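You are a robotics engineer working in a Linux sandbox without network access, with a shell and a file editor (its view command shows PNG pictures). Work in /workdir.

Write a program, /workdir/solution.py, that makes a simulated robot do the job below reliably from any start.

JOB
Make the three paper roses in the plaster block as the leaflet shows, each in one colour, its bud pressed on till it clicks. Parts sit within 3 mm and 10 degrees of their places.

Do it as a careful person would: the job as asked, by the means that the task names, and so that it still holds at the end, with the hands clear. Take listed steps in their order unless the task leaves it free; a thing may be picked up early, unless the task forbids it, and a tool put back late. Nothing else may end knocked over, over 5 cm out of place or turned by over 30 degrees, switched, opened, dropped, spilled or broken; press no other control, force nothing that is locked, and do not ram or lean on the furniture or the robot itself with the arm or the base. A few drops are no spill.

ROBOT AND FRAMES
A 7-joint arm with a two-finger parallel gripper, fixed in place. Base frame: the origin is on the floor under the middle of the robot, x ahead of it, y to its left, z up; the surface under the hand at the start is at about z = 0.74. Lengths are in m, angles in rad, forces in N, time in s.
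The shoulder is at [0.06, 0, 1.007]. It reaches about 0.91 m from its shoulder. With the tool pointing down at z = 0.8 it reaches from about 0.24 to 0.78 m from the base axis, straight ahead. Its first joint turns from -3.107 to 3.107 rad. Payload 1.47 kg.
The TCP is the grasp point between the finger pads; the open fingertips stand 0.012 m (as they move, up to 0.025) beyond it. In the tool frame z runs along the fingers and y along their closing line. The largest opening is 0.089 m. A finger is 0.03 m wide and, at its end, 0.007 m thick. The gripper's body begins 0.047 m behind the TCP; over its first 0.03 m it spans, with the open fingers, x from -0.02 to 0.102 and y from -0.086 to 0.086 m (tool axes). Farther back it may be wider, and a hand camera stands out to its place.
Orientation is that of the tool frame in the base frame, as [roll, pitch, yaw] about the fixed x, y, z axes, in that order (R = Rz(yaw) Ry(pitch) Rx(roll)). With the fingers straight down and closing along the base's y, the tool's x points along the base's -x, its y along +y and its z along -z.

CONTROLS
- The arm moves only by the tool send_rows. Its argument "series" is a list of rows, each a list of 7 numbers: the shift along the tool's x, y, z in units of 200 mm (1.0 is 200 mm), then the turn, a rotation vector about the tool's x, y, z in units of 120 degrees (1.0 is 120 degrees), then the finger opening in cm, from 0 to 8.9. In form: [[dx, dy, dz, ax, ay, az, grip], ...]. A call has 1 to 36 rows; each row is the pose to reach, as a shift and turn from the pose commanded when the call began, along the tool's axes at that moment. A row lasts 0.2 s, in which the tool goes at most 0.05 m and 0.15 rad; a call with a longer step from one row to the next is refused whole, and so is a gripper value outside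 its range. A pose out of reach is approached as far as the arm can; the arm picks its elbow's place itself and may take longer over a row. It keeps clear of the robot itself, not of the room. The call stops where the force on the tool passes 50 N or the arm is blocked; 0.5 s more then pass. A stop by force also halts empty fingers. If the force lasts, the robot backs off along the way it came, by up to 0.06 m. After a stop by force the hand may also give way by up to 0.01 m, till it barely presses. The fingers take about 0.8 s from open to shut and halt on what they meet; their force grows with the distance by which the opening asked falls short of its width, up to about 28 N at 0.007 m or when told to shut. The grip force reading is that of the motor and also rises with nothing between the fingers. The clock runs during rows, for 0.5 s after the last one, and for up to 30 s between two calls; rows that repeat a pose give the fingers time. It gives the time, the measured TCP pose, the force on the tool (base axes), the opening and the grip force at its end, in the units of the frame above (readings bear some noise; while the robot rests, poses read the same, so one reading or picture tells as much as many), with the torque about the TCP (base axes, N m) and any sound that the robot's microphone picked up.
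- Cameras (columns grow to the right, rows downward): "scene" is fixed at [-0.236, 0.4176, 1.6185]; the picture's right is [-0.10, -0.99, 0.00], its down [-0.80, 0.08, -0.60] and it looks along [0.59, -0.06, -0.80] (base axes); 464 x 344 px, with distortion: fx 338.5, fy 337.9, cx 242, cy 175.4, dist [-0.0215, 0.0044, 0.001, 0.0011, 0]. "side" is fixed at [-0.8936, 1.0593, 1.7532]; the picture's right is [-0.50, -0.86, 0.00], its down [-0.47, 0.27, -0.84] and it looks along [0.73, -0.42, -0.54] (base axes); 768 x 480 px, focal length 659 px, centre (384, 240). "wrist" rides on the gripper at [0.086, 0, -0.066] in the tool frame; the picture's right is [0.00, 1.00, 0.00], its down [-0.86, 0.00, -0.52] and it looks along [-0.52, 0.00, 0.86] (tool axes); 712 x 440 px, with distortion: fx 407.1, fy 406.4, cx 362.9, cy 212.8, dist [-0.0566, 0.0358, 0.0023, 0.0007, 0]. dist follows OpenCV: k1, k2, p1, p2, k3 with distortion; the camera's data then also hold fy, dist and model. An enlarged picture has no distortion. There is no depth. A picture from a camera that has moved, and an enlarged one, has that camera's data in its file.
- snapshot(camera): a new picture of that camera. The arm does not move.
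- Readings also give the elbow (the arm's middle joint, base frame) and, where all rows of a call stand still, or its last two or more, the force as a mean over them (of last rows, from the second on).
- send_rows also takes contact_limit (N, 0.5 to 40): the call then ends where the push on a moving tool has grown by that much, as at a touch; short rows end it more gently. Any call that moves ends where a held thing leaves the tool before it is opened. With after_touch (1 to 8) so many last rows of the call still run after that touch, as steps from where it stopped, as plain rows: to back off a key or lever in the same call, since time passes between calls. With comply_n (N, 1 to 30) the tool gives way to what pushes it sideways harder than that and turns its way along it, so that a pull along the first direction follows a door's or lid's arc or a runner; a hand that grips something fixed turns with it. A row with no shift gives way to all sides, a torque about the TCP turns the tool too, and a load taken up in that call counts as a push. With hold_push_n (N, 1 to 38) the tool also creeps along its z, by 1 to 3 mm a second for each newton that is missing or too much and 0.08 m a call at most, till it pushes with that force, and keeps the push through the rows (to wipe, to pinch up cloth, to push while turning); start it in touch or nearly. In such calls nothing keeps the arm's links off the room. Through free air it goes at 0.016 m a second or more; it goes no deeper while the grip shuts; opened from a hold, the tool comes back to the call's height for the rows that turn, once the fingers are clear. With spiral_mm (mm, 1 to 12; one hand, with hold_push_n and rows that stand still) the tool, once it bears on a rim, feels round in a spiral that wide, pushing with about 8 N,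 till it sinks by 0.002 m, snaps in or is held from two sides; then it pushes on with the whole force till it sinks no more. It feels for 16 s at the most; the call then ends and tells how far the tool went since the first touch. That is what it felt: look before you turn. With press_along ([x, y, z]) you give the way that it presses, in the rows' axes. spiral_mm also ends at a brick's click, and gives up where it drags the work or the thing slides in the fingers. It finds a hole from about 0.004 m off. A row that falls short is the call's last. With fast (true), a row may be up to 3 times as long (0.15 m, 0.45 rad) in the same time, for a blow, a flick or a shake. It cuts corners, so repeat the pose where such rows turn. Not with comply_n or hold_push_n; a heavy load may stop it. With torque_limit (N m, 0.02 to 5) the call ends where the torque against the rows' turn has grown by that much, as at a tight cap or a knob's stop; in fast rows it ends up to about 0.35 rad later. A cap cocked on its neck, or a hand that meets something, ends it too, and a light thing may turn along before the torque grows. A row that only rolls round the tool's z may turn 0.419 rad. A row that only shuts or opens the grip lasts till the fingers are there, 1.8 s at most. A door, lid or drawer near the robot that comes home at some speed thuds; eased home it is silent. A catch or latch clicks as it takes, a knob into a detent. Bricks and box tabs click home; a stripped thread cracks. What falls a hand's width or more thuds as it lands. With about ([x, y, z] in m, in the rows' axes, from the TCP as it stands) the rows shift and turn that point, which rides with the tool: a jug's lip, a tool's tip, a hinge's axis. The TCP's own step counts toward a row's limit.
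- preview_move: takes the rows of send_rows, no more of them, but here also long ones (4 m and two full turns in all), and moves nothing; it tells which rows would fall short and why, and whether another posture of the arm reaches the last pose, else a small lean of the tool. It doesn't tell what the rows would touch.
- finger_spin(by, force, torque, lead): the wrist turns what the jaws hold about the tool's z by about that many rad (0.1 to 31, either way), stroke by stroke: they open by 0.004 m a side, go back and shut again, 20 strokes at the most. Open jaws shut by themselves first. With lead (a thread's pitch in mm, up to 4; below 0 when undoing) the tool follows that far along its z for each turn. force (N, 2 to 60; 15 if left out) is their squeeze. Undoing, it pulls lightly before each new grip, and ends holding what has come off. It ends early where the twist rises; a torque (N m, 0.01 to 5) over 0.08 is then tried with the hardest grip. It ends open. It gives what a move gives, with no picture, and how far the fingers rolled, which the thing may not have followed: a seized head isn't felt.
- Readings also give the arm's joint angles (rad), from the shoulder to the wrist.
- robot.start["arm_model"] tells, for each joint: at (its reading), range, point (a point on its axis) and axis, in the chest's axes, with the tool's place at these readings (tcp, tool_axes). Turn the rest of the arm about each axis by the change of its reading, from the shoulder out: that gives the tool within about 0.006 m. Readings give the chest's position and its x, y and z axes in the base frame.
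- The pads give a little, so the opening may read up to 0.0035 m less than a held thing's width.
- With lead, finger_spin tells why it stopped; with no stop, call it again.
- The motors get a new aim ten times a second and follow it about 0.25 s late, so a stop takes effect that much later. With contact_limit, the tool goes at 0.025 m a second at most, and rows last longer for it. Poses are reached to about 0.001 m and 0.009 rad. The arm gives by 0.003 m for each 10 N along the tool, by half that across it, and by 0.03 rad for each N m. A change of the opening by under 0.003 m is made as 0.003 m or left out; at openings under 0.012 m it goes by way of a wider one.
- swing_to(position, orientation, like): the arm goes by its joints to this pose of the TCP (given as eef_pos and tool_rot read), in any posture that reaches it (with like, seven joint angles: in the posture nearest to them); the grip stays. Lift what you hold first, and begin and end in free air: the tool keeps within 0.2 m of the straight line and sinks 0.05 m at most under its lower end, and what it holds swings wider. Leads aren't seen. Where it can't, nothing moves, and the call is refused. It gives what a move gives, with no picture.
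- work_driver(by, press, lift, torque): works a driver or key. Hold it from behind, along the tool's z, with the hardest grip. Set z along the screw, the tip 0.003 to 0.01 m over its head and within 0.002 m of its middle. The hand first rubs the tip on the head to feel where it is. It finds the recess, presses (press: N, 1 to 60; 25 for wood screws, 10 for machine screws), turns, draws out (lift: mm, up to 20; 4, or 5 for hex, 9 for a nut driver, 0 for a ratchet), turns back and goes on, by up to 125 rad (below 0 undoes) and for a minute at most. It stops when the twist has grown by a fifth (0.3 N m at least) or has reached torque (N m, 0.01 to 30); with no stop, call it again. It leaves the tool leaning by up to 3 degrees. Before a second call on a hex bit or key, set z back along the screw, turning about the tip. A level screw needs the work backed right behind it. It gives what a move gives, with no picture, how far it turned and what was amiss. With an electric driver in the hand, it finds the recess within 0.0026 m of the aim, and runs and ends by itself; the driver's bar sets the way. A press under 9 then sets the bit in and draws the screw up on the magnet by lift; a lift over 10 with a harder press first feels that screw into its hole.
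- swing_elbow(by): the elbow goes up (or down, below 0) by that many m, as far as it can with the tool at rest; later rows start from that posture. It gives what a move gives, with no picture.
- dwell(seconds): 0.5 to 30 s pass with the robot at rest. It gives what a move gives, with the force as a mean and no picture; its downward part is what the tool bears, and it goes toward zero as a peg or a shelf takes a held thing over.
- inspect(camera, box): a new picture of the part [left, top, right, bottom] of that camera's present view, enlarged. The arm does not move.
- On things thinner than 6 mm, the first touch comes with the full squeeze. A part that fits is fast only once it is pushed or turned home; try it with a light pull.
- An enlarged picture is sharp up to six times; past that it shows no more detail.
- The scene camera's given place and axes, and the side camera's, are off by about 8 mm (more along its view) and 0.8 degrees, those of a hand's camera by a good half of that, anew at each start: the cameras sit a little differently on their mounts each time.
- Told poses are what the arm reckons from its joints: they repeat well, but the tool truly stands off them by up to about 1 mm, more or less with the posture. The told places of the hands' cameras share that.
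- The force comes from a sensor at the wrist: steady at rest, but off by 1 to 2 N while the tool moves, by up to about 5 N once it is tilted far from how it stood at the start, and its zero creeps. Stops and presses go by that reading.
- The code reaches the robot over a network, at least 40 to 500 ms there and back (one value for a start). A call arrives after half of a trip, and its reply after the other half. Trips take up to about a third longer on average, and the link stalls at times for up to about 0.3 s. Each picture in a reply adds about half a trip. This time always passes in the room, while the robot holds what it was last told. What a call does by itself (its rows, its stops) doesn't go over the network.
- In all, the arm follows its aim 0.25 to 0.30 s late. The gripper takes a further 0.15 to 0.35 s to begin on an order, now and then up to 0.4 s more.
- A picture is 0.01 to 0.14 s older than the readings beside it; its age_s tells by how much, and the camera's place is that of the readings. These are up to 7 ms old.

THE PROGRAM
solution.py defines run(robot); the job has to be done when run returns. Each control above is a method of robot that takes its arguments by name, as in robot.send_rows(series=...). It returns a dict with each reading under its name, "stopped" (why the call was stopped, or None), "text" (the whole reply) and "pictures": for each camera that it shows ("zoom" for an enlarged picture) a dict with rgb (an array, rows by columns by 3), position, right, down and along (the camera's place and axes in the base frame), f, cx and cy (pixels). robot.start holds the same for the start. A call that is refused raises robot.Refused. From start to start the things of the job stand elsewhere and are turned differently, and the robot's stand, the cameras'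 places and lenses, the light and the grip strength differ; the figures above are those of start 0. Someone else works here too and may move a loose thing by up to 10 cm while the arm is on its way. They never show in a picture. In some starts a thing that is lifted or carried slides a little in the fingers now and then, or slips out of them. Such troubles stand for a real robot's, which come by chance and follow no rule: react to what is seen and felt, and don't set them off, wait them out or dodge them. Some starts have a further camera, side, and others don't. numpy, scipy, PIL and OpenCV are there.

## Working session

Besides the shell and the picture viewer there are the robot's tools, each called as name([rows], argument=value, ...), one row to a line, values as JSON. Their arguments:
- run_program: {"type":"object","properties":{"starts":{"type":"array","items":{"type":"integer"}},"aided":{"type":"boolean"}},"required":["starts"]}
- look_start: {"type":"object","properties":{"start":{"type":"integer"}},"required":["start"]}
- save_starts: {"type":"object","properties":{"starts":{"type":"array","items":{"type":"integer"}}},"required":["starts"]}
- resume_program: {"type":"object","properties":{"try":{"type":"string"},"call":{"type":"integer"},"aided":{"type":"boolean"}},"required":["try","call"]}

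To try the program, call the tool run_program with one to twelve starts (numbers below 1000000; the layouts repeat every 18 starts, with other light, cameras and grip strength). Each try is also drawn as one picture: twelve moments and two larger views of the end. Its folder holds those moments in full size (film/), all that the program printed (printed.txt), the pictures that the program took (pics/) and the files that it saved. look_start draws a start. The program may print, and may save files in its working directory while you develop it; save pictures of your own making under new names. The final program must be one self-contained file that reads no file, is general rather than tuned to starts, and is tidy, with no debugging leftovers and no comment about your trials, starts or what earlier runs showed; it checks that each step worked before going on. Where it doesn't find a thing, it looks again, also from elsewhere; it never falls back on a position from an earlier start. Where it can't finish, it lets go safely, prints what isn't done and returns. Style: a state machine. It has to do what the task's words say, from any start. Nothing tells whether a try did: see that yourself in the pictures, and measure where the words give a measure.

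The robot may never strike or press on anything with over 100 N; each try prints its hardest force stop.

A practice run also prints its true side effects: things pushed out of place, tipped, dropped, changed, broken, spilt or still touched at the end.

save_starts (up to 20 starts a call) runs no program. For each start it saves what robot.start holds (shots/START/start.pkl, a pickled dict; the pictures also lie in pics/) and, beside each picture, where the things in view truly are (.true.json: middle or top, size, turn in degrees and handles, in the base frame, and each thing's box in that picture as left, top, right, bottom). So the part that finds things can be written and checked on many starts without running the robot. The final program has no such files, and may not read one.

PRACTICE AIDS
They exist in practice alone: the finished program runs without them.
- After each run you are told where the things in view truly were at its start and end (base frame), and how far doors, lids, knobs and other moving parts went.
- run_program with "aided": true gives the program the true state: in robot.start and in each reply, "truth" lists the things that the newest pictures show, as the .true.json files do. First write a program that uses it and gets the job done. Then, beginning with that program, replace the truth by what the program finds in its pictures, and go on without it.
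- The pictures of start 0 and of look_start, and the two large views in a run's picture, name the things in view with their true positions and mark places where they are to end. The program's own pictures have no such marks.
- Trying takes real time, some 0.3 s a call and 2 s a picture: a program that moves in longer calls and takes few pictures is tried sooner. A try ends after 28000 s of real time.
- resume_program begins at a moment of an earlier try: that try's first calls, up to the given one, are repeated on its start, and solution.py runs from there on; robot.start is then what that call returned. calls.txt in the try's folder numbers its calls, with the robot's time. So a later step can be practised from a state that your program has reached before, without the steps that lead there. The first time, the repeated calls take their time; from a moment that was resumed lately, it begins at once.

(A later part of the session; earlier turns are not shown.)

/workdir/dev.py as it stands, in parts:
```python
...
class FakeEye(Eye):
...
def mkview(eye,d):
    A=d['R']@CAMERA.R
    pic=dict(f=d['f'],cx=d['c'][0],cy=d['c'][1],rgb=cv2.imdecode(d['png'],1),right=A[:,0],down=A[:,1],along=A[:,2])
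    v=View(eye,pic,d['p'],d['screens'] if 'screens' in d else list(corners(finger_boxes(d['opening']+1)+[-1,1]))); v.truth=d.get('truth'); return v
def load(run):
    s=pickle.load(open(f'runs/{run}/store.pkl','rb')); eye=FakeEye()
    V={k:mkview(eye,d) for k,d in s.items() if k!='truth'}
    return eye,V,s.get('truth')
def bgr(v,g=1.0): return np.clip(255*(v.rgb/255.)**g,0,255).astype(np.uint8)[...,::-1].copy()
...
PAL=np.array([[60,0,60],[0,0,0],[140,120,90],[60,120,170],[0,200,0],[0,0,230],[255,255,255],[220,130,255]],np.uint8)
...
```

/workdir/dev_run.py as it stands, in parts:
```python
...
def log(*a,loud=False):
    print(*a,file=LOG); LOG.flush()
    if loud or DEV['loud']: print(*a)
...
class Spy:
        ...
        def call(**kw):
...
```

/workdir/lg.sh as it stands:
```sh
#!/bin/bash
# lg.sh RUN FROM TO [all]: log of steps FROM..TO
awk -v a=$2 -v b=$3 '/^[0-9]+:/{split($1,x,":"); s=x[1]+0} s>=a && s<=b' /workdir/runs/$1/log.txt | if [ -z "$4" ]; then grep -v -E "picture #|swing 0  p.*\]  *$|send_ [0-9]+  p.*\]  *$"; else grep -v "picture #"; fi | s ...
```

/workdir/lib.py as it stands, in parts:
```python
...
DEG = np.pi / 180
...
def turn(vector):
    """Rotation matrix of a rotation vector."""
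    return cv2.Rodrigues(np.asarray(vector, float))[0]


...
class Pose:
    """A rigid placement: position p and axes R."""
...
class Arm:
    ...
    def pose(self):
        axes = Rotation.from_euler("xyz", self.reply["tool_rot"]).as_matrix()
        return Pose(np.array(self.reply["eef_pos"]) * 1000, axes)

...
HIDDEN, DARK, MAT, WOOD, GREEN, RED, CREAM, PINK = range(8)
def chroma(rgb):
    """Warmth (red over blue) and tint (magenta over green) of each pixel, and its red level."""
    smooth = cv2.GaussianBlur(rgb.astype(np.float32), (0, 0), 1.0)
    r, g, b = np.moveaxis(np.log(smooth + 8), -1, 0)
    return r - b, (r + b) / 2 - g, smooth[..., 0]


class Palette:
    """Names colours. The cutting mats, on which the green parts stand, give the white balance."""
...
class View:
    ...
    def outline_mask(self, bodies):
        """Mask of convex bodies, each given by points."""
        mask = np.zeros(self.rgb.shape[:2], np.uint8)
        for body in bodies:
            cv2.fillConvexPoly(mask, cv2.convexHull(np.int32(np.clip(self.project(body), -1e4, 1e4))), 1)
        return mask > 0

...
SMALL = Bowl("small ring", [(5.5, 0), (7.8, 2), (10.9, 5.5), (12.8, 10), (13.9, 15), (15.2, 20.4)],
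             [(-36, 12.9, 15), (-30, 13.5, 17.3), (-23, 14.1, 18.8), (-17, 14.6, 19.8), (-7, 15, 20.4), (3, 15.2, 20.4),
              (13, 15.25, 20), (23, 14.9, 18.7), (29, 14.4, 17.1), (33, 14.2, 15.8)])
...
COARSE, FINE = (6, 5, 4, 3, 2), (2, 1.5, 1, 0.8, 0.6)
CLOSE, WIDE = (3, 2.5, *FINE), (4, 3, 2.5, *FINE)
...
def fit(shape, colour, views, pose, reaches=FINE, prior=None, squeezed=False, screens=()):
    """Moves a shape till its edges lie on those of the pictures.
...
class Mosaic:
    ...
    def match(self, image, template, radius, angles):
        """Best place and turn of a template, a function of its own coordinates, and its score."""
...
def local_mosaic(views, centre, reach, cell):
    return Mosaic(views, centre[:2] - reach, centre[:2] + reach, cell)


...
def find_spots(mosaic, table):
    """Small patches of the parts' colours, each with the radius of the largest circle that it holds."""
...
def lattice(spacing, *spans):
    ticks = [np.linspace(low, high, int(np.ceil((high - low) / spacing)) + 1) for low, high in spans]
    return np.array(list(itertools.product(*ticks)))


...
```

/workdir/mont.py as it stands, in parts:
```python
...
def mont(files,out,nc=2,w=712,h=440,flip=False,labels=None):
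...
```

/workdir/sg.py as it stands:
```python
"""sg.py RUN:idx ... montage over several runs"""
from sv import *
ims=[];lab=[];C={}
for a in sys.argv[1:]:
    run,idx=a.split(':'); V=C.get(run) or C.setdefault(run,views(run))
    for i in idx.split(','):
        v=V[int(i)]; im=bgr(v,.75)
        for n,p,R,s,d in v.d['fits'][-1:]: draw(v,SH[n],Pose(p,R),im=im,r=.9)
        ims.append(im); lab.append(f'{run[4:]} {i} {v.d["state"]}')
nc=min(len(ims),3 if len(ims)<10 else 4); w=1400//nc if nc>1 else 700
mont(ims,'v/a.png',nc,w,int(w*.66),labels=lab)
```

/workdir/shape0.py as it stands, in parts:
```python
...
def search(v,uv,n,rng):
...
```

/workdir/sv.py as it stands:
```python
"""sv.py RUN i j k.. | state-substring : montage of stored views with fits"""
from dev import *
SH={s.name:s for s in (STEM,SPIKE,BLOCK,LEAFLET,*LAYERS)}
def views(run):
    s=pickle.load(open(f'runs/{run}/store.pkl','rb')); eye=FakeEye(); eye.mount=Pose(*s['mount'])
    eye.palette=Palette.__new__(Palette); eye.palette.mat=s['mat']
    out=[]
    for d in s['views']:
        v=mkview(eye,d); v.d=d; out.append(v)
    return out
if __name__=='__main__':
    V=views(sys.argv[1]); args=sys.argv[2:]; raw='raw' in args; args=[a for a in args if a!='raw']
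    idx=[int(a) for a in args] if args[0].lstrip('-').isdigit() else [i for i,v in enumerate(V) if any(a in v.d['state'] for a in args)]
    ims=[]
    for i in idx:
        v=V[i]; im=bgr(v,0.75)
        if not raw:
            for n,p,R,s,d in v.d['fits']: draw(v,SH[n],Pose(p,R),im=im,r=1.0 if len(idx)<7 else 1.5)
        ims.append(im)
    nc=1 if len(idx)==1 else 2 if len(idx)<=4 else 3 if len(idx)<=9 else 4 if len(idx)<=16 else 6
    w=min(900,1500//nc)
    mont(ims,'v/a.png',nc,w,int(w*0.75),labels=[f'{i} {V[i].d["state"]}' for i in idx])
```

View /workdir/v/a.png

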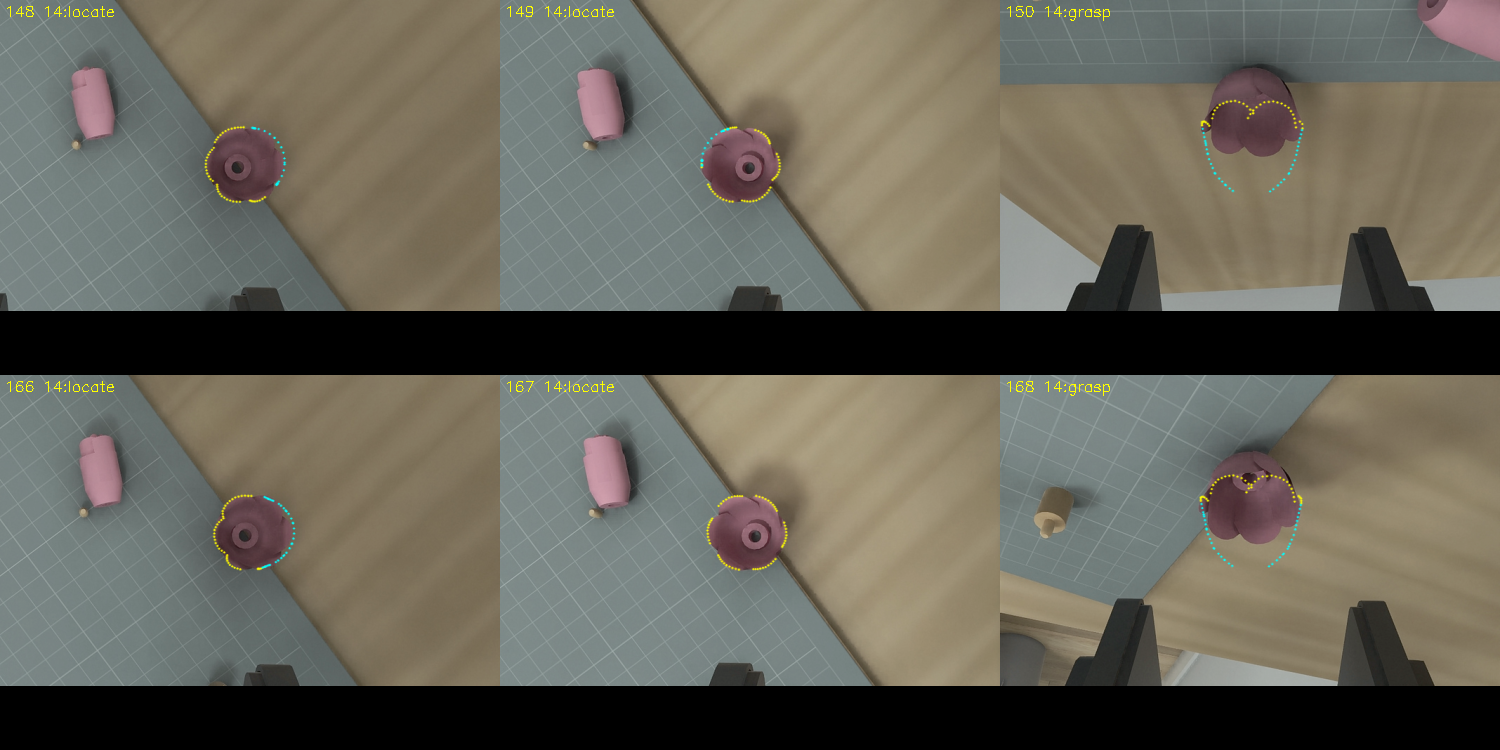

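```bash
cd /workdir && cat > t_r.py <<'EOF'
from sv import *
V=views('030_start28'); vs=[V[148],V[149]]
mid=np.array([386,-344,758.])
for z in (756,760,765,770):
  for spin in (0,20,40):
    st=Pose([386,-344,z-10],turn(Z*spin*DEG))
    r=fit(SMALL,PINK,vs,st,COARSE); r2=fit(SMALL,PINK,vs,r.pose,CLOSE)
    print(z,spin,'%.2f %.2f'%(r.support,r.detail),r.pose.p,'%.0f'%(r.pose.tilt/DEG),'| %.2f %.2f'%(r2.support,r2.detail),r2.pose.p,'%.0f %.0f'%(r2.pose.tilt/DEG,r2.pose.spin/DEG))
m=local_mosaic(vs,mid,62,1.0); print(find_spots(m,739))
EOF
python3 t_r.py; grep -n -i "small" runs/030_start28/printed.txt | head; ls runs/030_start28; grep -h "spots" runs/030_start28/log.txt | head -3 | cut -c1-600
```

```text
756 0 0.89 0.96 [ 385.91 -343.65  746.99] 0 | 0.90 0.93 [ 385.95 -343.66  746.44] 0 -20
756 20 0.87 0.96 [ 385.9  -343.66  747.01] 0 | 0.90 0.93 [ 385.95 -343.66  746.44] 0 40
756 40 0.88 0.96 [ 385.9  -343.65  747.07] 0 | 0.90 0.93 [ 385.95 -343.66  746.44] 0 40
760 0 0.89 0.96 [ 385.91 -343.65  747.01] 0 | 0.90 0.93 [ 385.95 -343.66  746.44] 0 -20
760 20 0.87 0.96 [ 385.89 -343.65  747.07] 0 | 0.90 0.93 [ 385.95 -343.66  746.44] 0 40
760 40 0.88 0.96 [ 385.9  -343.65  747.08] 0 | 0.90 0.93 [ 385.95 -343.66  746.44] 0 40
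765 0 0.89 0.96 [ 385.91 -343.65  747.02] 0 | 0.90 0.93 [ 385.95 -343.66  746.44] 0 -20
765 20 0.87 0.96 [ 385.89 -343.65  747.05] 0 | 0.90 0.93 [ 385.95 -343.66  746.44] 0 40
765 40 0.88 0.96 [ 385.9  -343.65  747.09] 0 | 0.90 0.93 [ 385.95 -343.66  746.44] 0 40
770 0 0.89 0.96 [ 385.91 -343.65  747.01] 0 | 0.90 0.93 [ 385.95 -343.66  746.44] 0 -20
770 20 0.84 0.95 [ 385.92 -343.67  746.68] 1 | 0.90 0.93 [ 385.95 -343.66  746.44] 0 40
770 40 0.88 0.96 [ 385.9  -343.65  747.1 ] 0 | 0.90 0.93 [ 385.95 -343.66  746.44] 0 40
[Spot(colour=7, middle=array([ 447., -319.,  757.]), radius=9.0, standing=False), Spot(colour=7, middle=array([ 392., -350.,  757.]), radius=7.0, standing=False)]
1:SETBACK 14:grasp small ring call 490: the part is no longer where it was
2:SETBACK 14:grasp small ring call 531: the part is no longer where it was
3:SETBACK 14:grasp small ring call 578: the part is no longer where it was
4:SETBACK 14:grasp small ring call 627: the part is no longer where it was
5:SETBACK 14:locate small ring call 669: the part is not to be seen
6:SETBACK 14:grasp small ring call 716: the part is no longer where it was
7:SETBACK 14:grasp small ring call 765: the part is no longer where it was
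8:SETBACK 14:grasp small ring call 811: the part is no longer where it was
9:SETBACK 14:grasp small ring call 858: the part is no longer where it was
10:Stopped because the part is no longer where it was. Not done: small ring of the pink rose, bud of the red rose, bud of the cream rose, bud of the pink rose, check of the red rose, check of the cream rose, check of the pink rose.
calls.txt
ck.pkl
film
film.png
log.txt
pics
printed.txt
solution.py
store.pkl
   spots [(4, 522, 320, 30, 'S'), (4, 520, 499, 30, 'S'), (4, 536, -318, 16, ''), (4, 428, 406, 16, ''), (4, 332, 314, 15, ''), (5, 430, 314, 26, ''), (5, 454, -134, 14, ''), (5, 276, 310, 11, ''), (5, 350, -248, 8, ''), (6, 400, 496, 25, ''), (6, 314, -310, 20, ''), (6, 322, -98, 12, ''), (6, 158, 622, 11, ''), (6, 240, -538, 9, ''), (6, 178, 646, 8, ''), (6, 316, 248, 8, ''), (6, 604, -708, 7, ''), (6, 188, 660, 4, ''), (7, 458, -236, 25, ''), (7, 262, 392, 18, ''), (7, 386, -342, 11, ''), (7, 448, -314, 8, '')]
   spots [(4, 524, 496, 30, 'S'), (4, 564, -141, 30, 'S'), (4, 528, 316, 30, 'S'), (4, 536, -320, 17, ''), (4, 432, 404, 17, ''), (4, 340, 312, 17, ''), (5, 436, 310, 26, ''), (5, 454, -140, 16, ''), (5, 284, 310, 12, ''), (5, 346, -256, 8, ''), (6, 404, 492, 26, ''), (6, 310, -318, 20, ''), (6, 326, -106, 14, ''), (6, 162, 620, 10, ''), (6, 192, 654, 8, ''), (6, 322, 244, 8, ''), (6, 232, -540, 7, ''), (6, 178, 644, 6, ''), (6, 202, 668, 6, ''), (6, 178, 618, 6, ''), (7, 460, -244, 25, ''), (7, 272, 390, 18, ''), (7, 386, -348, 11, ''), (7, 448, -322, 8, '')]
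   spots [(5, 344, -254, 8, ''), (6, 322, 246, 10, ''), (6, 198, 640, 8, ''), (6, 212, 638, 6, ''), (7, 386, -344, 13, ''), (7, 448, -322, 8, '')]
```

```bash
cd /workdir && cat > t_r.py <<'EOF'
from sv import *
ims=[]
for run,idx in (('030_start28',(148,149)),('030_start18',(148,)),('030_start22',(182,))):
    V=views(run)
    for i in idx:
        v=V[i]; ims+= [bgr(v,.75),PAL[v.classes]]
        w,t,l=chroma(v.rgb); w=w-v.eye.palette.mat[0]; t=t-v.eye.palette.mat[1]
        for c in (RED,PINK,WOOD,DARK):
            m=(v.classes==c)&(t>0.15)
            if m.sum()>50: print(run,i,c,m.sum(),'w',np.percentile(w[m],[5,50,95]),'t',np.percentile(t[m],[5,50,95]),'l',np.percentile(l[m],[5,50,95]))
mont(ims,'v/a.png',4,370,250)
EOF
python3 t_r.py
```

```text
030_start28 148 7 11419 w [0.34 0.41 0.47] t [0.24 0.31 0.35] l [ 64.78  85.77 166.3 ]
030_start28 148 3 2418 w [0.29 0.48 0.5 ] t [0.17 0.35 0.37] l [47.02 53.58 59.98]
030_start28 148 1 331 w [0.3  0.49 0.54] t [0.18 0.35 0.4 ] l [26.65 41.03 44.58]
030_start28 149 7 13272 w [0.33 0.4  0.54] t [0.25 0.32 0.41] l [ 63.25 105.47 173.7 ]
030_start28 149 3 1314 w [0.23 0.52 0.6 ] t [0.16 0.39 0.46] l [49.16 57.16 85.94]
030_start28 149 1 149 w [0.23 0.28 0.55] t [0.15 0.19 0.4 ] l [23.68 34.89 44.26]
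030_start18 148 5 4791 w [0.89 1.08 1.12] t [0.65 0.89 0.94] l [ 68.56 121.71 134.29]
030_start18 148 7 8265 w [0.38 0.44 0.48] t [0.25 0.34 0.37] l [ 62.8   79.27 100.63]
030_start18 148 3 1071 w [0.25 0.47 0.54] t [0.16 0.35 0.4 ] l [47.75 56.78 79.32]
030_start18 148 1 88 w [0.24 0.35 0.5 ] t [0.16 0.21 0.35] l [37.26 41.31 44.71]
030_start22 182 7 7178 w [0.34 0.42 0.44] t [0.25 0.33 0.36] l [61.13 71.08 95.06]
030_start22 182 3 1825 w [0.24 0.43 0.46] t [0.17 0.35 0.38] l [47.87 57.54 66.6 ]
030_start22 182 1 146 w [0.24 0.44 0.51] t [0.16 0.35 0.43] l [33.75 40.98 44.81]
```

View /workdir/v/a.png

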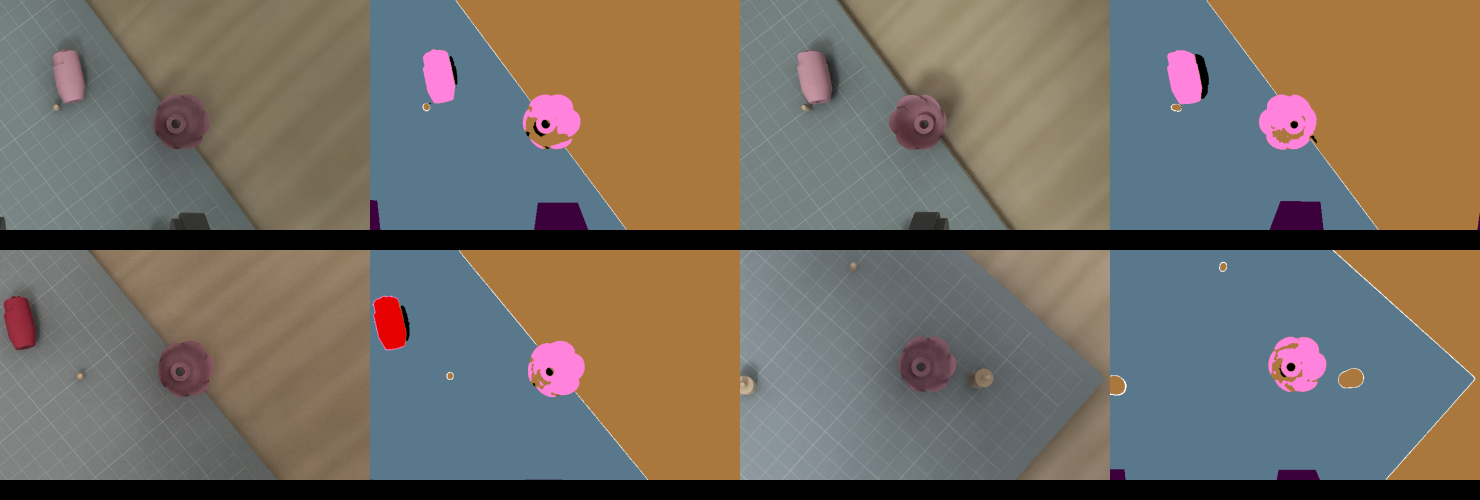

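```bash
cd /workdir && ./lg.sh 030_start27 16 16 | grep -v swing | cut -c1-200 | head -70
```

```text
16:locate bud 1 call 569 t 1050 real 1478
 recognise bud #[167, 168] sup 0.85 det 0.77 n 165 [339.13 479.67 754.26] tilt 89.3 spin 74.1 
16:grasp bud 1 call 573 t 1055 real 1487
 choose_grasp (0.8s) cost 1.2 open 28 in part: [21.34 3.27 32.92] tilt 102.0 spin 8.7 tool [335.05 447.28 776.26] tilt 168.7 spin 82.8
 fit bud #[169] sup 0.80 det 0.68 n 90 [338.54 478.72 754.16] tilt 90.0 spin 74.2 moved [-0.55 -0.96 -0.25] 0.7deg
 580 send_ 9 {'contact_limit': 4} p [334.6 446.2 778.7] w 27.9/0 F [-0.9 0.5 1.3] STOP 9 
SETBACK 16:grasp bud call 580: the fingers met something on the way to the part
16:recover bud 1 call 580 t 1072 real 1503
16:survey bud 1 call 581 t 1075 real 1505
 fit block #[177, 178, 179, 176] sup 0.54 det 0.54 n 513 [465.02 46.49 788.07] tilt 0.0 spin -71.2 moved [1.19 0.24 0.06] 0.1deg
 fit block #[177, 178, 179, 176] sup 0.42 det 0.35 n 505 [471.3 48.74 788.02] tilt 0.0 spin -71.7 moved [-0.7 0.74 0.01] 0.3deg
 spots [(6, 204, 624, 13, ''), (6, 336, 464, 10, ''), (6, 30, -648, 9, ''), (6, 338, 480, 6, ''), (6, 46, -644, 6, ''), (6, 230, -592, 6, ''), (7, 476, -344, 8, '')]
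16:locate bud 1 call 616 t 1128 real 1573
 recognise bud #[185, 186] sup 0.85 det 0.83 n 167 [339.05 479.68 753.78] tilt 89.3 spin 73.5 
16:grasp bud 1 call 621 t 1140 real 1587
 choose_grasp (0.8s) cost 1.2 open 28 in part: [21.31 3.48 32.92] tilt 102.0 spin 9.3 tool [334.96 447.29 775.8 ] tilt 168.7 spin 82.8
 fit bud #[187] sup 0.83 det 0.74 n 90 [338.77 479.11 754.03] tilt 90.0 spin 74.3 moved [-0.23 -0.57 0.08] 0.9deg
 629 send_ 9 {'contact_limit': 4} p [334.2 446.1 778.8] w 27.9/0 F [-1.9 0.1 1.3] STOP 9 
SETBACK 16:grasp bud call 629: the fingers met something on the way to the part
16:recover bud 1 call 629 t 1159 real 1604
16:survey bud 1 call 630 t 1161 real 1606
 fit block #[195, 196, 194, 197] sup 0.51 det 0.30 n 441 [465.21 46.77 788.04] tilt 0.0 spin -71.2 moved [1.38 0.52 0.03] 0.1deg
 fit block #[195, 196, 194, 197] sup 0.51 det 0.29 n 441 [465.23 46.77 788.04] tilt 0.0 spin -71.2 moved [-2.77 -1.23 0.03] 0.8deg
 spots [(6, 336, 466, 9, ''), (6, 230, -554, 9, ''), (6, 230, -584, 6, ''), (6, 308, -646, 6, ''), (6, 294, -646, 6, ''), (7, 476, -344, 8, '')]
16:locate bud 1 call 665 t 1215 real 1673
 recognise bud #[203, 204] sup 0.17 det 0.28 n 175 [ 199.73 -612.19 757.61] tilt 132.0 spin 42.7 
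 recognise bud #[203, 204] sup 0.13 det 0.36 n 156 [ 166.66 -627.68 769.53] tilt 105.6 spin 89.6 
SETBACK 16:locate bud call 682: the part is not to be seen
16:recover bud 1 call 682 t 1256 real 1723
16:survey bud 1 call 683 t 1258 real 1725
 fit block #[218, 219, 217, 220] sup 0.54 det 0.49 n 450 [465.25 46.44 788.06] tilt 0.0 spin -71.2 moved [1.42 0.19 0.05] 0.1deg
 fit block #[218, 219, 217, 220] sup 0.54 det 0.49 n 450 [465.26 46.45 788.06] tilt 0.0 spin -71.2 moved [-2.74 -1.55 0.05] 0.8deg
 spots [(6, 336, 464, 10, ''), (6, 234, -558, 8, ''), (6, 120, -598, 8, ''), (6, 88, -620, 7, ''), (6, 150, 596, 6, ''), (6, 134, -594, 6, ''), (6, 228, -596, 6, ''), (7, 476, -342, 9, '')]
16:locate bud 1 call 715 t 1303 real 1777
 recognise bud #[228, 229] sup 0.26 det 0.77 n 159 [ 86.17 -633.04 768.87] tilt 137.8 spin 54.8 
 recognise bud #[228, 229] sup 0.20 det 0.06 n 133 [ 126.28 -641.54 737.17] tilt 77.1 spin 14.4 
 recognise bud #[232, 233] sup 0.06 det 0.21 n 164 [ 27.03 -684.14 733.58] tilt 23.0 spin -137.3 
16:press bud 1 call 734 t 1346 real 1831
 741 send_ 18 {'contact_limit': 3} p [464.7 46.1 929.3] w 0.0/22 F [-0.9 0.9 0. ] 
SETBACK 16:press bud call 741: the bud is not on its spike
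16:recover bud 1 call 741 t 1370 real 1851
16:survey bud 1 call 742 t 1373 real 1853
 fit block #[241, 242, 243, 240] sup 0.53 det 0.56 n 538 [464.83 46.52 788.07] tilt 0.0 spin -71.2 moved [1. 0.27 0.07] 0.1deg
 fit block #[241, 242, 240, 243] sup 0.37 det 0.25 n 534 [469.5 48.19 788.02] tilt 0.0 spin -73.3 moved [-2.5 4.19 0.01] 1.3deg
 spots [(6, 262, -668, 20, ''), (6, 618, 752, 12, ''), (6, 338, 468, 8, ''), (6, 638, 748, 8, ''), (7, 476, -344, 8, '')]
16:locate bud 1 call 774 t 1418 real 1908
 recognise bud #[251, 252] sup 0.85 det 0.76 n 165 [339.25 479.71 754.06] tilt 89.3 spin 73.7 
16:grasp bud 1 call 784 t 1438 real 1930
 choose_grasp (0.8s) cost 1.2 open 28 in part: [21.33 3.38 32.92] tilt 102.0 spin 9.0 tool [335.11 447.32 776.05] tilt 168.7 spin 82.7
 fit bud #[253] sup 0.80 det 0.66 n 90 [338.77 479.05 754.19] tilt 90.0 spin 74.3 moved [-0.42 -0.67 -0.03] 0.8deg
 791 send_ 9 {'contact_limit': 4} p [334.5 446.1 778.9] w 27.9/0 F [-1.3 0.7 1.3] STOP 9 
SETBACK 16:grasp bud call 791: the fingers met something on the way to the part
16:recover bud 1 call 791 t 1455 real 1947
16:survey bud 1 call 792 t 1457 real 1948
 fit block #[261, 262, 260, 263] sup 0.51 det 0.30 n 437 [465.08 46.82 788.04] tilt 0.0 spin -71.2 moved [1.25 0.57 0.03] 0.0deg
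 fit block #[261, 262, 260, 263] sup 0.51 det 0.30 n 437 [465.08 46.82 788.04] tilt 0.0 spin -71.2 moved [-2.92 -1.18 0.03] 0.8deg
 spots [(6, 336, 464, 9, ''), (6, 230, -554, 8, ''), (6, 338, 480, 6, ''), (7, 476, -344, 8, '')]
16:locate bud 1 call 827 t 1510 real 2009
 recognise bud #[269, 270] sup 0.13 det 0.44 n 170 [ 187.67 -616.38 764.17] tilt 176.2 spin -110.5 
 recognise bud #[269, 270] sup 0.13 det 0.49 n 167 [ 163.5 -612.05 779.92] tilt 169.3 spin 79.0 
 recognise bud #[271, 272] sup 0.85 det 0.84 n 169 [339.16 479.89 753.98] tilt 89.0 spin 73.7 
16:grasp bud 1 call 837 t 1541 real 2047
 choose_grasp (0.8s) cost 2.0 open 28 in part: [19.81 3.17 14. ] tilt 90.0 spin -170.9 tool [337.45 466.35 774.28] tilt 179.0 spin -97.2
 fit bud #[273] sup 0.86 det 0.68 n 85 [339.44 481.1 754.25] tilt 89.9 spin 74.1 moved [0.28 1.2 0.06] 1.0deg
 842 send_ 9 {'contact_limit': 4} p [337.7 467.4 774.6] w 27.9/0 F [-0.8 0.8 0.7] 
 held bud #[274] sup 0.89 det 0.63 n 49 [339.13 481.38 809.03] tilt 90.0 spin 68.3 moved [-0.06 0.08 -0.14] 6.1deg
 measure_held (0.0s) held [14.26 -0.12 20.17] axis [-1. 0.01 0.01]
16:align bud 1 call 845 t 1559 real 2064
16:set_down bud 1 call 845 t 1559 real 2064
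 850 send_ 21 {'contact_limit': 2.5} p [403.8 391. 774.4] w 15.2/17 F [-0.2 0.7 0.9] STOP 21 
```

```bash
cd /workdir && grep -n -B14 "SETBACK" runs/030_start25/log.txt | cut -c1-250; grep -n -B12 -A3 "SETBACK" runs/030_start24/log.txt | cut -c1-220
```

```text
352-   243 picture #74
353-   244 send_ 3  p [395.3 454.3 937.2] w 62.3/0 F [0.2 0.1 0.2]  
354-   245 picture #75
355-   seek calyx #[74, 75] sup 0.84 det 0.80 n 272 [438.42 459.12 861.62] tilt 0.5 spin 23.4 moved [ 0.25 -0.33 -0.86] 0.6deg
356-6:locate large ring 0 call 245 t 452 real 614
357-   246 swing 0  p [335.  476.  942.5] w 62.3/0 F [ 0.3  0.1 -0.5]   q [ 0.85  0.22  0.11  1.88  0.29  0.97 -0.73] want [ 0.91  0.22  0.05  1.88  0.31  0.97 -0.74] [334.92 475.36 942.72]
358-   247 swing 0  p [299.4 483.3 911.7] w 62.3/0 F [ 0.4  0.2 -0.4]   q [ 0.86  0.16  0.12  2.12  0.72  0.73 -1.59] want [ 0.97  0.16  0.    2.12  0.75  0.74 -1.61] [299.18 483.62 912.18]
359-   248 picture #76
360-   249 send_ 5  p [201.7 431.8 910.9] w 62.3/0 F [ 0.6  0.  -0.3]  
361-   250 picture #77
362-   recognise large ring #[76, 77] sup 0.94 det 0.93 n 272 [216.94 518.87 748.66] tilt 21.0 spin 12.1 
363-6:grasp large ring 0 call 250 t 460 real 623
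364-   choose_grasp (0.4s) cost 0.0 open 69 in part: [ 0.    0.   33.69] tilt 180.0 spin -30.0 tool [222.35 508.08 780.11] tilt 159.0 spin 11.2
365-   251 send_ 2  p [202.1 432.  910.8] w 69.2/0 F [ 0.7  0.  -0.5]  
366:SETBACK 6:grasp large ring call 251: there is no free way
612-   recognise medium ring #[121, 122] sup 0.95 det 0.95 n 272 [389.2  310.76 745.51] tilt 0.1 spin -8.1 
613-11:grasp medium ring 2 call 410 t 626 real 921
614-   choose_grasp (0.4s) cost 0.3 open 56 in part: [ 0.    0.   37.22] tilt 180.0 spin -60.0 tool [389.27 310.72 782.73] tilt 179.9 spin 66.9
615-   411 send_ 2  p [334.3 248.1 912. ] w 56.4/0 F [0.3 0.4 0.6]  
616-   412 send_ 8  p [389.4 310.5 827.2] w 56.4/0 F [0.4 0.  0.1]  
617-   413 picture #123
618-   fit medium ring #[123] sup 0.85 det 0.82 n 160 [389.6  310.59 745.32] tilt 0.5 spin -8.3 moved [ 0.45 -0.1  -0.19] 0.6deg
619-   414 send_ 3  p [389.4 310.  807.3] w 56.4/0 F [ 0.8 -0.3  0.1]  
620-   415 send_ 9 {'contact_limit': 4} p [389.4 310.7 782.1] w 56.4/0 F [ 0.6 -0.3  0.5]  
621-   416 send_ 2  p [389.6 310.9 782.4] w 36.4/0 F [ 0.5 -0.4  0.1]  
622-   417 send_ 2  p [389.5 310.9 782.4] w 32.3/0 F [ 0.5 -0.1 -0.1]  
623-   418 send_ 2  p [389.5 310.9 782.4] w 29.6/0 F [ 0.6 -0.1  0. ]  
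624:SETBACK 11:grasp medium ring call 418: the fingers did not close on the part
625-11:recover medium ring 2 call 418 t 640 real 935
626-   419 send_ 6  p [390.1 310.7 832.5] w 29.6/0 F [ 0.7 -0.1  0.2]  
627-11:survey medium ring 2 call 419 t 641 real 936
```

```bash
cd /workdir && python3 sg.py 030_start27:167,168,169 030_start24:121,123 030_start25:76; grep -n -A14 "SETBACK" runs/030_start24/log.txt | grep -v picture | head -3 | cut -c1-200;  grep -n -E "recognise medium|spots" runs/030_start24/log.txt | cut -c1-250
```

```text
624:SETBACK 11:grasp medium ring call 418: the fingers did not close on the part
625-11:recover medium ring 2 call 418 t 640 real 935
626-   419 send_ 6  p [390.1 310.7 832.5] w 29.6/0 F [ 0.7 -0.1  0.2]  
35:   spots [(4, 546, -187, 30, 'S'), (4, 545, 383, 30, 'S'), (4, 540, 203, 30, 'S'), (4, 450, 294, 17, ''), (4, 350, 206, 17, ''), (4, 552, -368, 17, ''), (5, 606, 152, 22, ''), (5, 594, -272, 18, ''), (5, 408, 234, 10, ''), (5, 424, -316, 8, ''), (
50:   spots [(4, 546, 381, 30, 'S'), (4, 545, -189, 30, 'S'), (4, 541, 201, 30, 'S'), (4, 548, -370, 18, ''), (4, 352, 206, 18, ''), (4, 450, 294, 17, ''), (5, 606, 152, 22, ''), (5, 592, -272, 19, ''), (5, 410, 234, 12, ''), (5, 424, -316, 7, ''), (
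512:   recognise medium ring #[103, 104] sup 0.96 det 0.95 n 272 [ 590.4  -270.84  744.61] tilt 0.3 spin -17.9 
562:   recognise medium ring #[112, 113] sup 0.95 det 0.94 n 272 [ 366.05 -249.09  745.7 ] tilt 0.1 spin -8.5 
612:   recognise medium ring #[121, 122] sup 0.95 det 0.95 n 272 [389.2  310.76 745.51] tilt 0.1 spin -8.1 
663:   spots [(5, 408, 234, 12, ''), (5, 422, -318, 8, ''), (6, 206, 602, 14, ''), (6, 482, -326, 13, ''), (6, 354, 254, 10, ''), (6, 228, -612, 10, ''), (6, 184, 598, 6, ''), (6, 26, -664, 6, ''), (7, 380, 400, 20, ''), (7, 514, -442, 12, ''), (7, 4
670:   recognise medium ring #[139, 140] sup 0.95 det 0.95 n 272 [380.94 400.75 745.57] tilt 0.1 spin -7.9 
```

View /workdir/v/a.png

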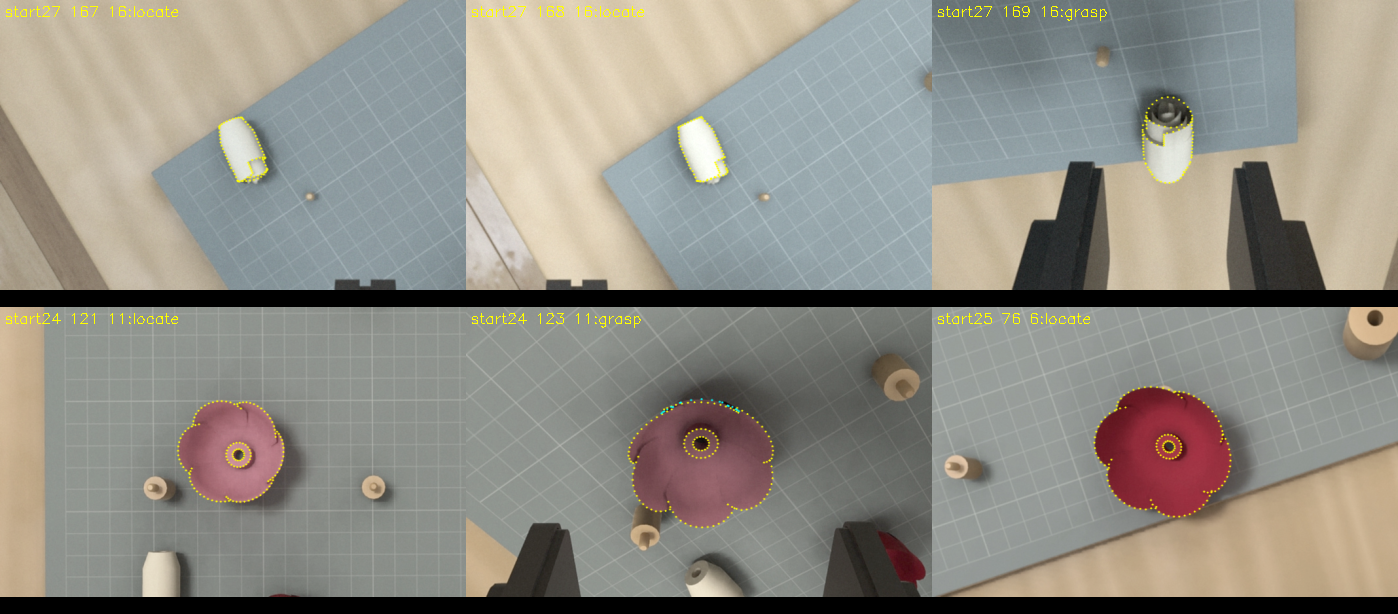

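```bash
cd /workdir && grep -n -B22 -A8 "SETBACK" runs/030_start26/log.txt | sed -n '30,66p' | cut -c1-200; python3 - <<'EOF'
from sv import *
V=views('030_start26')
print([(i,v.d['state']) for i,v in enumerate(V) if 60<i<130][::3])
EOF
```

```text
193-   142 send_ 2  p [  63.2 -565.4 1099.1] w 0.0/22 F [-0.5  0.   0. ]  
194-   143 picture #44
--
574-   417 send_ 6  p [334.7 198.6 837.4] w 52.5/16 F [-0.8  0.7  0.9]  
575-   418 picture #136
576-   held calyx #[136] sup 0.79 det 0.67 n 128 [334.33 197.64 811.89] tilt 0.3 spin 27.7 moved [-0.37 -0.36  0.11] 0.4deg
577-   measure_held (0.0s) held [-1.01  0.19 25.51] axis [ 0.  0. -1.]
578-5:align calyx 2 call 418 t 752 real 977
579-   419 send_ 2  p [334.9 198.8 854.1] w 52.5/16 F [-0.5  0.5  0.8]  
580-   420 swing 0  p [531.9 -24.5 948.1] w 51.6/16 F [-0.7  0.6  1.2]   q [ 0.03  0.02 -0.08  2.07 -0.01  1.04 -0.45] want [-0.05  0.02 -0.    2.07 -0.    1.04 -0.45] [531.44 -24.31 948.15]
581-   421 picture #137
582-   422 send_ 3  p [555.3 -79.8 947.9] w 51.6/16 F [-0.7  0.5  1. ]  
583-   423 picture #138
584-   seek stem #[137, 138] sup 0.68 det 0.88 n 639 [570.31 -41.23 754.35] tilt 0.2 spin -6.8 moved [ 0.37 -0.31  0.57] 0.2deg
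585-   424 send_ 6  p [570.7 -40.3 938.4] w 51.6/16 F [-0.7  0.5  1.1]  
586-   bring (0.0s) err [-0.64  0.24 -0.46] part err [-0.68  0.37 -0.46] at [569.95 -40.81 912.89] seat [570.63 -41.18 862.35] cost 1.0 x [0.92 0.39 0.  ] z [ 0.01 -0.   -1.  ]
587-   425 picture #139
588-   held calyx #[139] sup 0.79 det 0.73 n 126 [568.7  -39.63 914.25] tilt 10.2 spin -9.5 moved [-0.86  0.41  1.28] 10.2deg
589-   measure_held (0.0s) held [-1.72 -1.4  24.14] axis [ 0.02  0.18 -0.98]
590-   seek spike #[137, 138, 139] sup 0.90 det 0.00 n 148 [570.75 -40.84 754.43] tilt 0.1 spin -6.9 moved [0.13 0.2  0.09] 0.1deg
591-5:insert calyx 2 call 425 t 762 real 991
592-   426 send_ 6  p [570.3 -37.2 920.5] w 51.6/16 F [-0.8  0.8  0.9]  
593-   427 send_ 5  p [570.8 -38.1 920.1] w 51.6/16 F [-0.9  0.4  0.9]  
594-   bring (0.0s) err [ 0.13 -0.28 -0.37] part err [ 0.23 -0.28 -0.37] at [570.99 -41.27 896.06] seat [570.76 -40.99 862.43] cost 1.5 x [0.9  0.43 0.02] z [ 0.09 -0.15 -0.98]
595-   428 send_ 9 {'contact_limit': 5} p [570.6 -37.5 916.8] w 44.4/0 F [-0.6  0.9  0.9] stopped in row 4: the held thing left the tool; the commanded pose is now the measured one 
596:SETBACK 5:insert calyx call 428: the part has slipped out
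597-5:recover calyx 2 call 428 t 768 real 997
598-   429 send_ 5  p [570.4 -37.1 952.5] w 48.4/0 F [-0.8  0.8  0.7]  
599-5:set_down calyx 2 call 429 t 770 real 999
600-   430 swing 0  p [ 550.1 -189.6  953.7] w 48.4/0 F [-1.   0.8  0.7]   q [-0.22  0.16 -0.13  1.9  -0.07  1.03  0.78] want [-0.3   0.16 -0.04  1.9  -0.09  1.03  0.79] [ 549.68 -189.31  953.39]
601-   431 swing 0  p [ 484.1 -330.6  853.5] w 48.4/0 F [-0.8  0.4  1. ]   q [-0.64  0.35 -0.03  1.92  0.01  0.87  1.95] want [-0.66  0.35  0.    1.92 -0.    0.87  1.96] [ 484.33 -330.37  854.01]
602-   432 send_ 3  p [ 484.3 -330.3  811. ] w 48.4/0 F [-1.1  0.7  1.1]  
603-   433 send_ 21 {'contact_limit': 2.5} p [ 484.6 -329.9  769.1] w 48.4/0 F [-0.8  0.6  1.1]  
604-   434 send_ 6  p [ 483.9 -330.3  818.9] w 48.4/0 F [-0.9  0.6  0.8]  
--
627-   456 send_ 5  p [ 607.9  140.  1099.6] w 87.6/0 F [-0.9  0.6  0.8]  
628-   457 picture #148
[(61, '2:grasp'), (64, '2:survey'), (67, '2:survey'), (70, '2:survey'), (73, '2:survey'), (76, '2:survey'), (79, '2:locate'), (82, '2:survey'), (85, '2:survey'), (88, '2:survey'), (91, '2:survey'), (94, '2:survey'), (97, '2:locate'), (100, '2:grasp'), (103, '2:align'), (106, '2:verify'), (109, '2:grasp'), (112, '2:align'), (115, '3:locate'), (118, '3:grasp'), (121, '3:align'), (124, '4:locate'), (127, '4:grasp')]
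```

View /workdir/runs/030_start26/film.png

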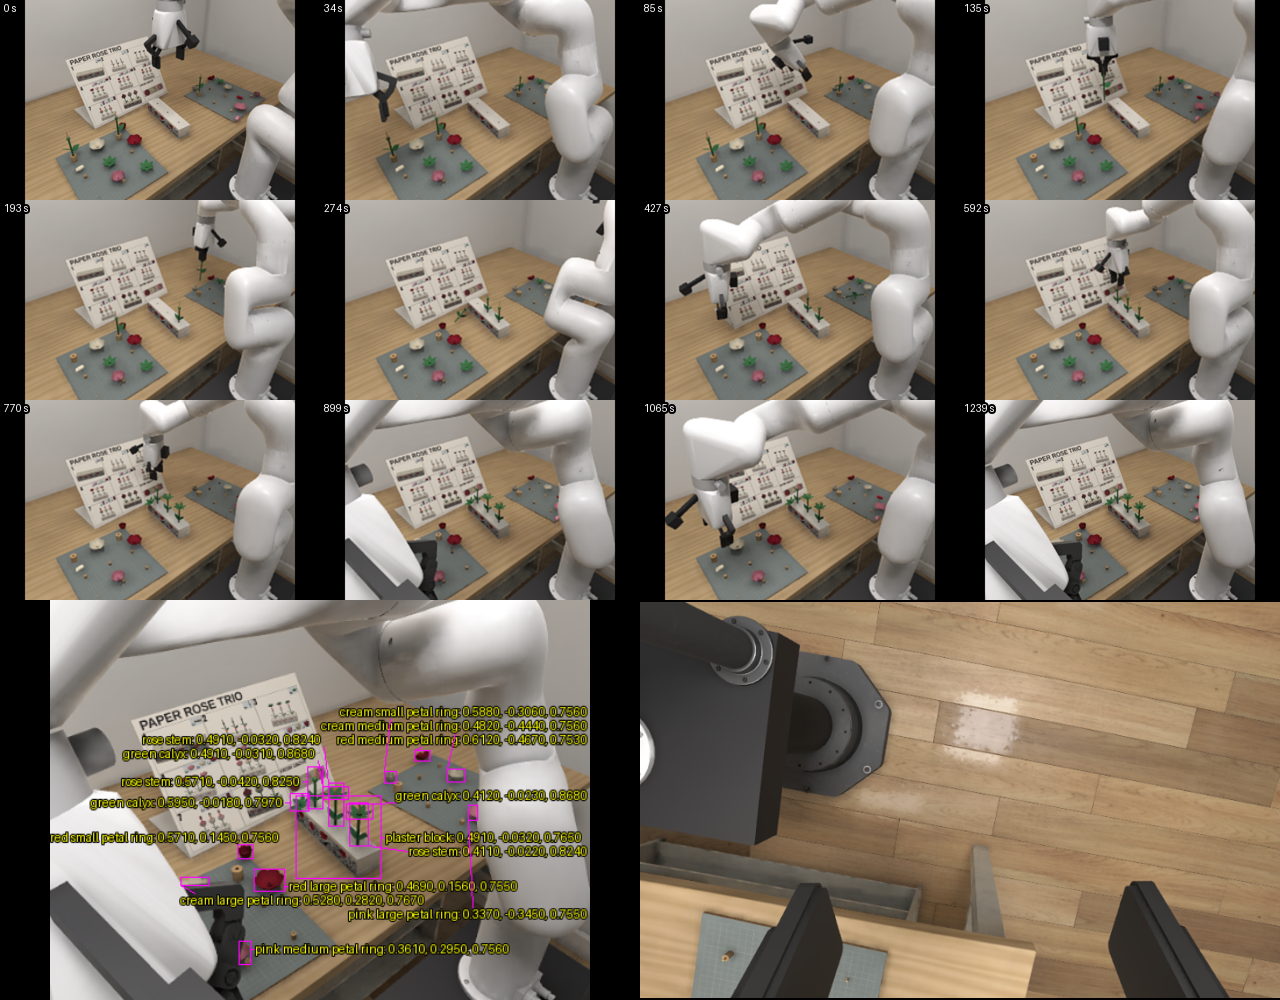

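```bash
cd /workdir && python3 - <<'EOF'
import glob,re
for f in sorted(glob.glob('runs/0[23]*/log.txt')):
    L=open(f).read().split('\n'); st=''
    if 'INJECTED' in '\n'.join(L): continue
    for i,l in enumerate(L):
        if re.match(r'^\d+:',l): st=l.split(' call')[0]
        m=re.search(r'held (\w+).*sup (\S+).*moved \[(.*)\] (\S+)deg',l)
        if m:
            mv=[float(x) for x in m.group(3).split()]; a=float(m.group(4))
            if (a>6 and m.group(1)!='bud') or max(map(abs,mv))>2.5:
                nxt=[re.sub(r' call.*','',x) for x in L[i:i+60] if re.match(r'^(\d+:|SETBACK)',x)][:3]
                print(f[5:-8],st,'sup',m.group(2),mv,a,'->',[x.split(':')[1].split()[0]+('!' if 'SETB' in x else '') for x in nxt])
EOF
```

```text
021_start7 17:grasp bud 2 sup 0.63 [-4.87, 1.13, -2.83] 64.7 -> ['align', 'align!', 'recover']
021_start7 17:align bud 2 sup 0.77 [0.67, 0.69, 8.0] 47.7 -> ['align!', 'recover', 'align']
023_start1 9:align medium ring 0 sup 0.71 [-3.69, -1.12, 3.53] 27.5 -> ['align!', 'recover', 'align']
023_start1 9:recover medium ring 0 sup 0.66 [0.41, 0.25, 0.58] 7.7 -> ['align', 'set_down', 'locate']
023_start2 7:align large ring 1 sup 0.86 [-0.85, 0.85, 1.51] 7.6 -> ['insert', 'release', 'verify']
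023_start2 8:align large ring 2 sup 0.53 [0.92, 0.34, 3.46] 8.7 -> ['insert', 'align', 'insert']
023_start2 8:align large ring 2 sup 0.88 [1.91, 0.15, 1.38] 11.1 -> ['insert', 'release', 'verify']
023_start2 9:align medium ring 0 sup 0.89 [-0.16, -1.5, 1.2] 11.3 -> ['align!', 'recover', 'align']
023_start2 13:align small ring 1 sup 0.89 [-0.23, 0.23, 1.04] 11.3 -> ['insert', 'release', 'verify']
023_start2 15:grasp bud 0 sup 0.76 [-4.31, -2.16, -4.27] 59.1 -> ['align', 'insert', 'release']
027_start12 0:grasp stem 0 sup 0.84 [-0.38, 0.11, -12.13] 0.7 -> ['align', 'align', 'insert']
027_start12 2:align stem 2 sup 0.91 [0.31, -0.24, 0.07] 17.0 -> ['insert', 'release', 'verify']
027_start4 0:align stem 0 sup 0.91 [-0.03, -0.16, 0.01] 13.8 -> ['insert', 'release', 'verify']
030_start19 12:grasp small ring 0 sup 0.71 [-1.34, 0.52, 0.1] 8.2 -> ['align', 'insert', 'release']
030_start22 2:align stem 2 sup 0.83 [0.73, -0.07, -0.11] 6.9 -> ['insert', 'release', 'verify']
030_start22 7:align large ring 1 sup 0.88 [-1.2, 0.24, 2.27] 7.5 -> ['insert', 'release', 'verify']
030_start22 13:align small ring 1 sup 0.90 [-1.62, 0.34, 1.45] 6.9 -> ['insert', 'align', 'insert']
030_start26 1:align stem 1 sup 0.88 [0.05, -0.1, 0.42] 19.8 -> ['insert', 'release', 'verify']
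030_start26 2:grasp stem 2 sup 0.69 [0.69, -0.35, 0.3] 15.2 -> ['align', 'set_down', 'survey']
030_start26 5:align calyx 2 sup 0.79 [-0.86, 0.41, 1.28] 10.2 -> ['insert', 'insert!', 'recover']
030_start28 10:align medium ring 1 sup 0.89 [0.9, 0.51, 1.52] 6.9 -> ['insert', 'release', 'verify']
```

```bash
cd /workdir && cat > t_r.py <<'EOF'
from sv import *
ims=[]
for n in range(18,30):
    run=f'030_start{n}'
    s=pickle.load(open(f'runs/{run}/store.pkl','rb')); eye=FakeEye(); eye.mount=Pose(*s['mount']); eye.palette=Palette.__new__(Palette); eye.palette.mat=s['mat']
    ck=pickle.load(open(f'runs/{run}/ck.pkl','rb'))['ck']; block=Pose(*ck[max(ck)]['block'])
    out=''
    for st in ('7:verify','10:verify','13:verify'):
      for d in s['views']:
        if d['state']==st and d['fits']:
            v=mkview(eye,d); w,t,l=chroma(v.rgb); w=w-eye.palette.mat[0]; t=t-eye.palette.mat[1]
            nm,p,R,_,_=d['fits'][-1]; m=v.outline_mask([Pose(p,R)(SH[nm].middle+.8*(SH[nm].skin-SH[nm].middle))])&~v.covered
            b=v.outline_mask([block(lattice(300,(-110,110),(-25,25),(0,0)))])&~v.covered&(v.classes==CREAM)&~cv2.dilate(np.uint8(m),np.ones((80,80))).astype(bool)
            if b.sum()>200 and not out:
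                out=f'{run} cream w {np.percentile(w[m],[10,50,90])} l {np.percentile(l[m],[10,50,90]).round()} | block w {np.percentile(w[b],[10,50,90])} l {np.percentile(l[b],[10,50,90]).round()}'
                ims.append(bgr(v,1))
    print(out)
mont(ims,'v/a.png',4,350,230)
EOF
python3 t_r.py
```

```text
030_start18 cream w [0.21 0.22 0.27] l [165. 201. 220.] | block w [0.09 0.1  0.12] l [179. 216. 229.]
030_start19 cream w [0.21 0.22 0.26] l [160. 202. 218.] | block w [0.11 0.11 0.13] l [141. 187. 211.]
030_start20 cream w [0.2  0.22 0.26] l [172. 215. 234.] | block w [0.1  0.11 0.13] l [148. 201. 229.]
030_start21 cream w [0.2  0.22 0.25] l [182. 217. 241.] | block w [0.09 0.1  0.11] l [205. 241. 250.]
030_start22 cream w [0.21 0.22 0.26] l [162. 206. 224.] | block w [0.1  0.11 0.13] l [144. 210. 223.]
030_start23 cream w [0.21 0.22 0.24] l [166. 191. 210.] | block w [0.1  0.11 0.13] l [155. 198. 219.]
030_start24 cream w [0.21 0.22 0.28] l [138. 178. 193.] | block w [0.1  0.11 0.13] l [121. 176. 193.]
030_start25 cream w [0.21 0.22 0.27] l [134. 157. 177.] | block w [0.1  0.11 0.12] l [142. 181. 189.]

030_start27 cream w [0.22 0.23 0.25] l [140. 161. 179.] | block w [0.11 0.12 0.13] l [127. 154. 177.]
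030_start28 cream w [0.21 0.22 0.24] l [139. 157. 167.] | block w [0.1  0.1  0.13] l [127. 158. 169.]
030_start29 cream w [0.21 0.22 0.26] l [162. 192. 212.] | block w [0.09 0.1  0.14] l [155. 204. 223.]
```

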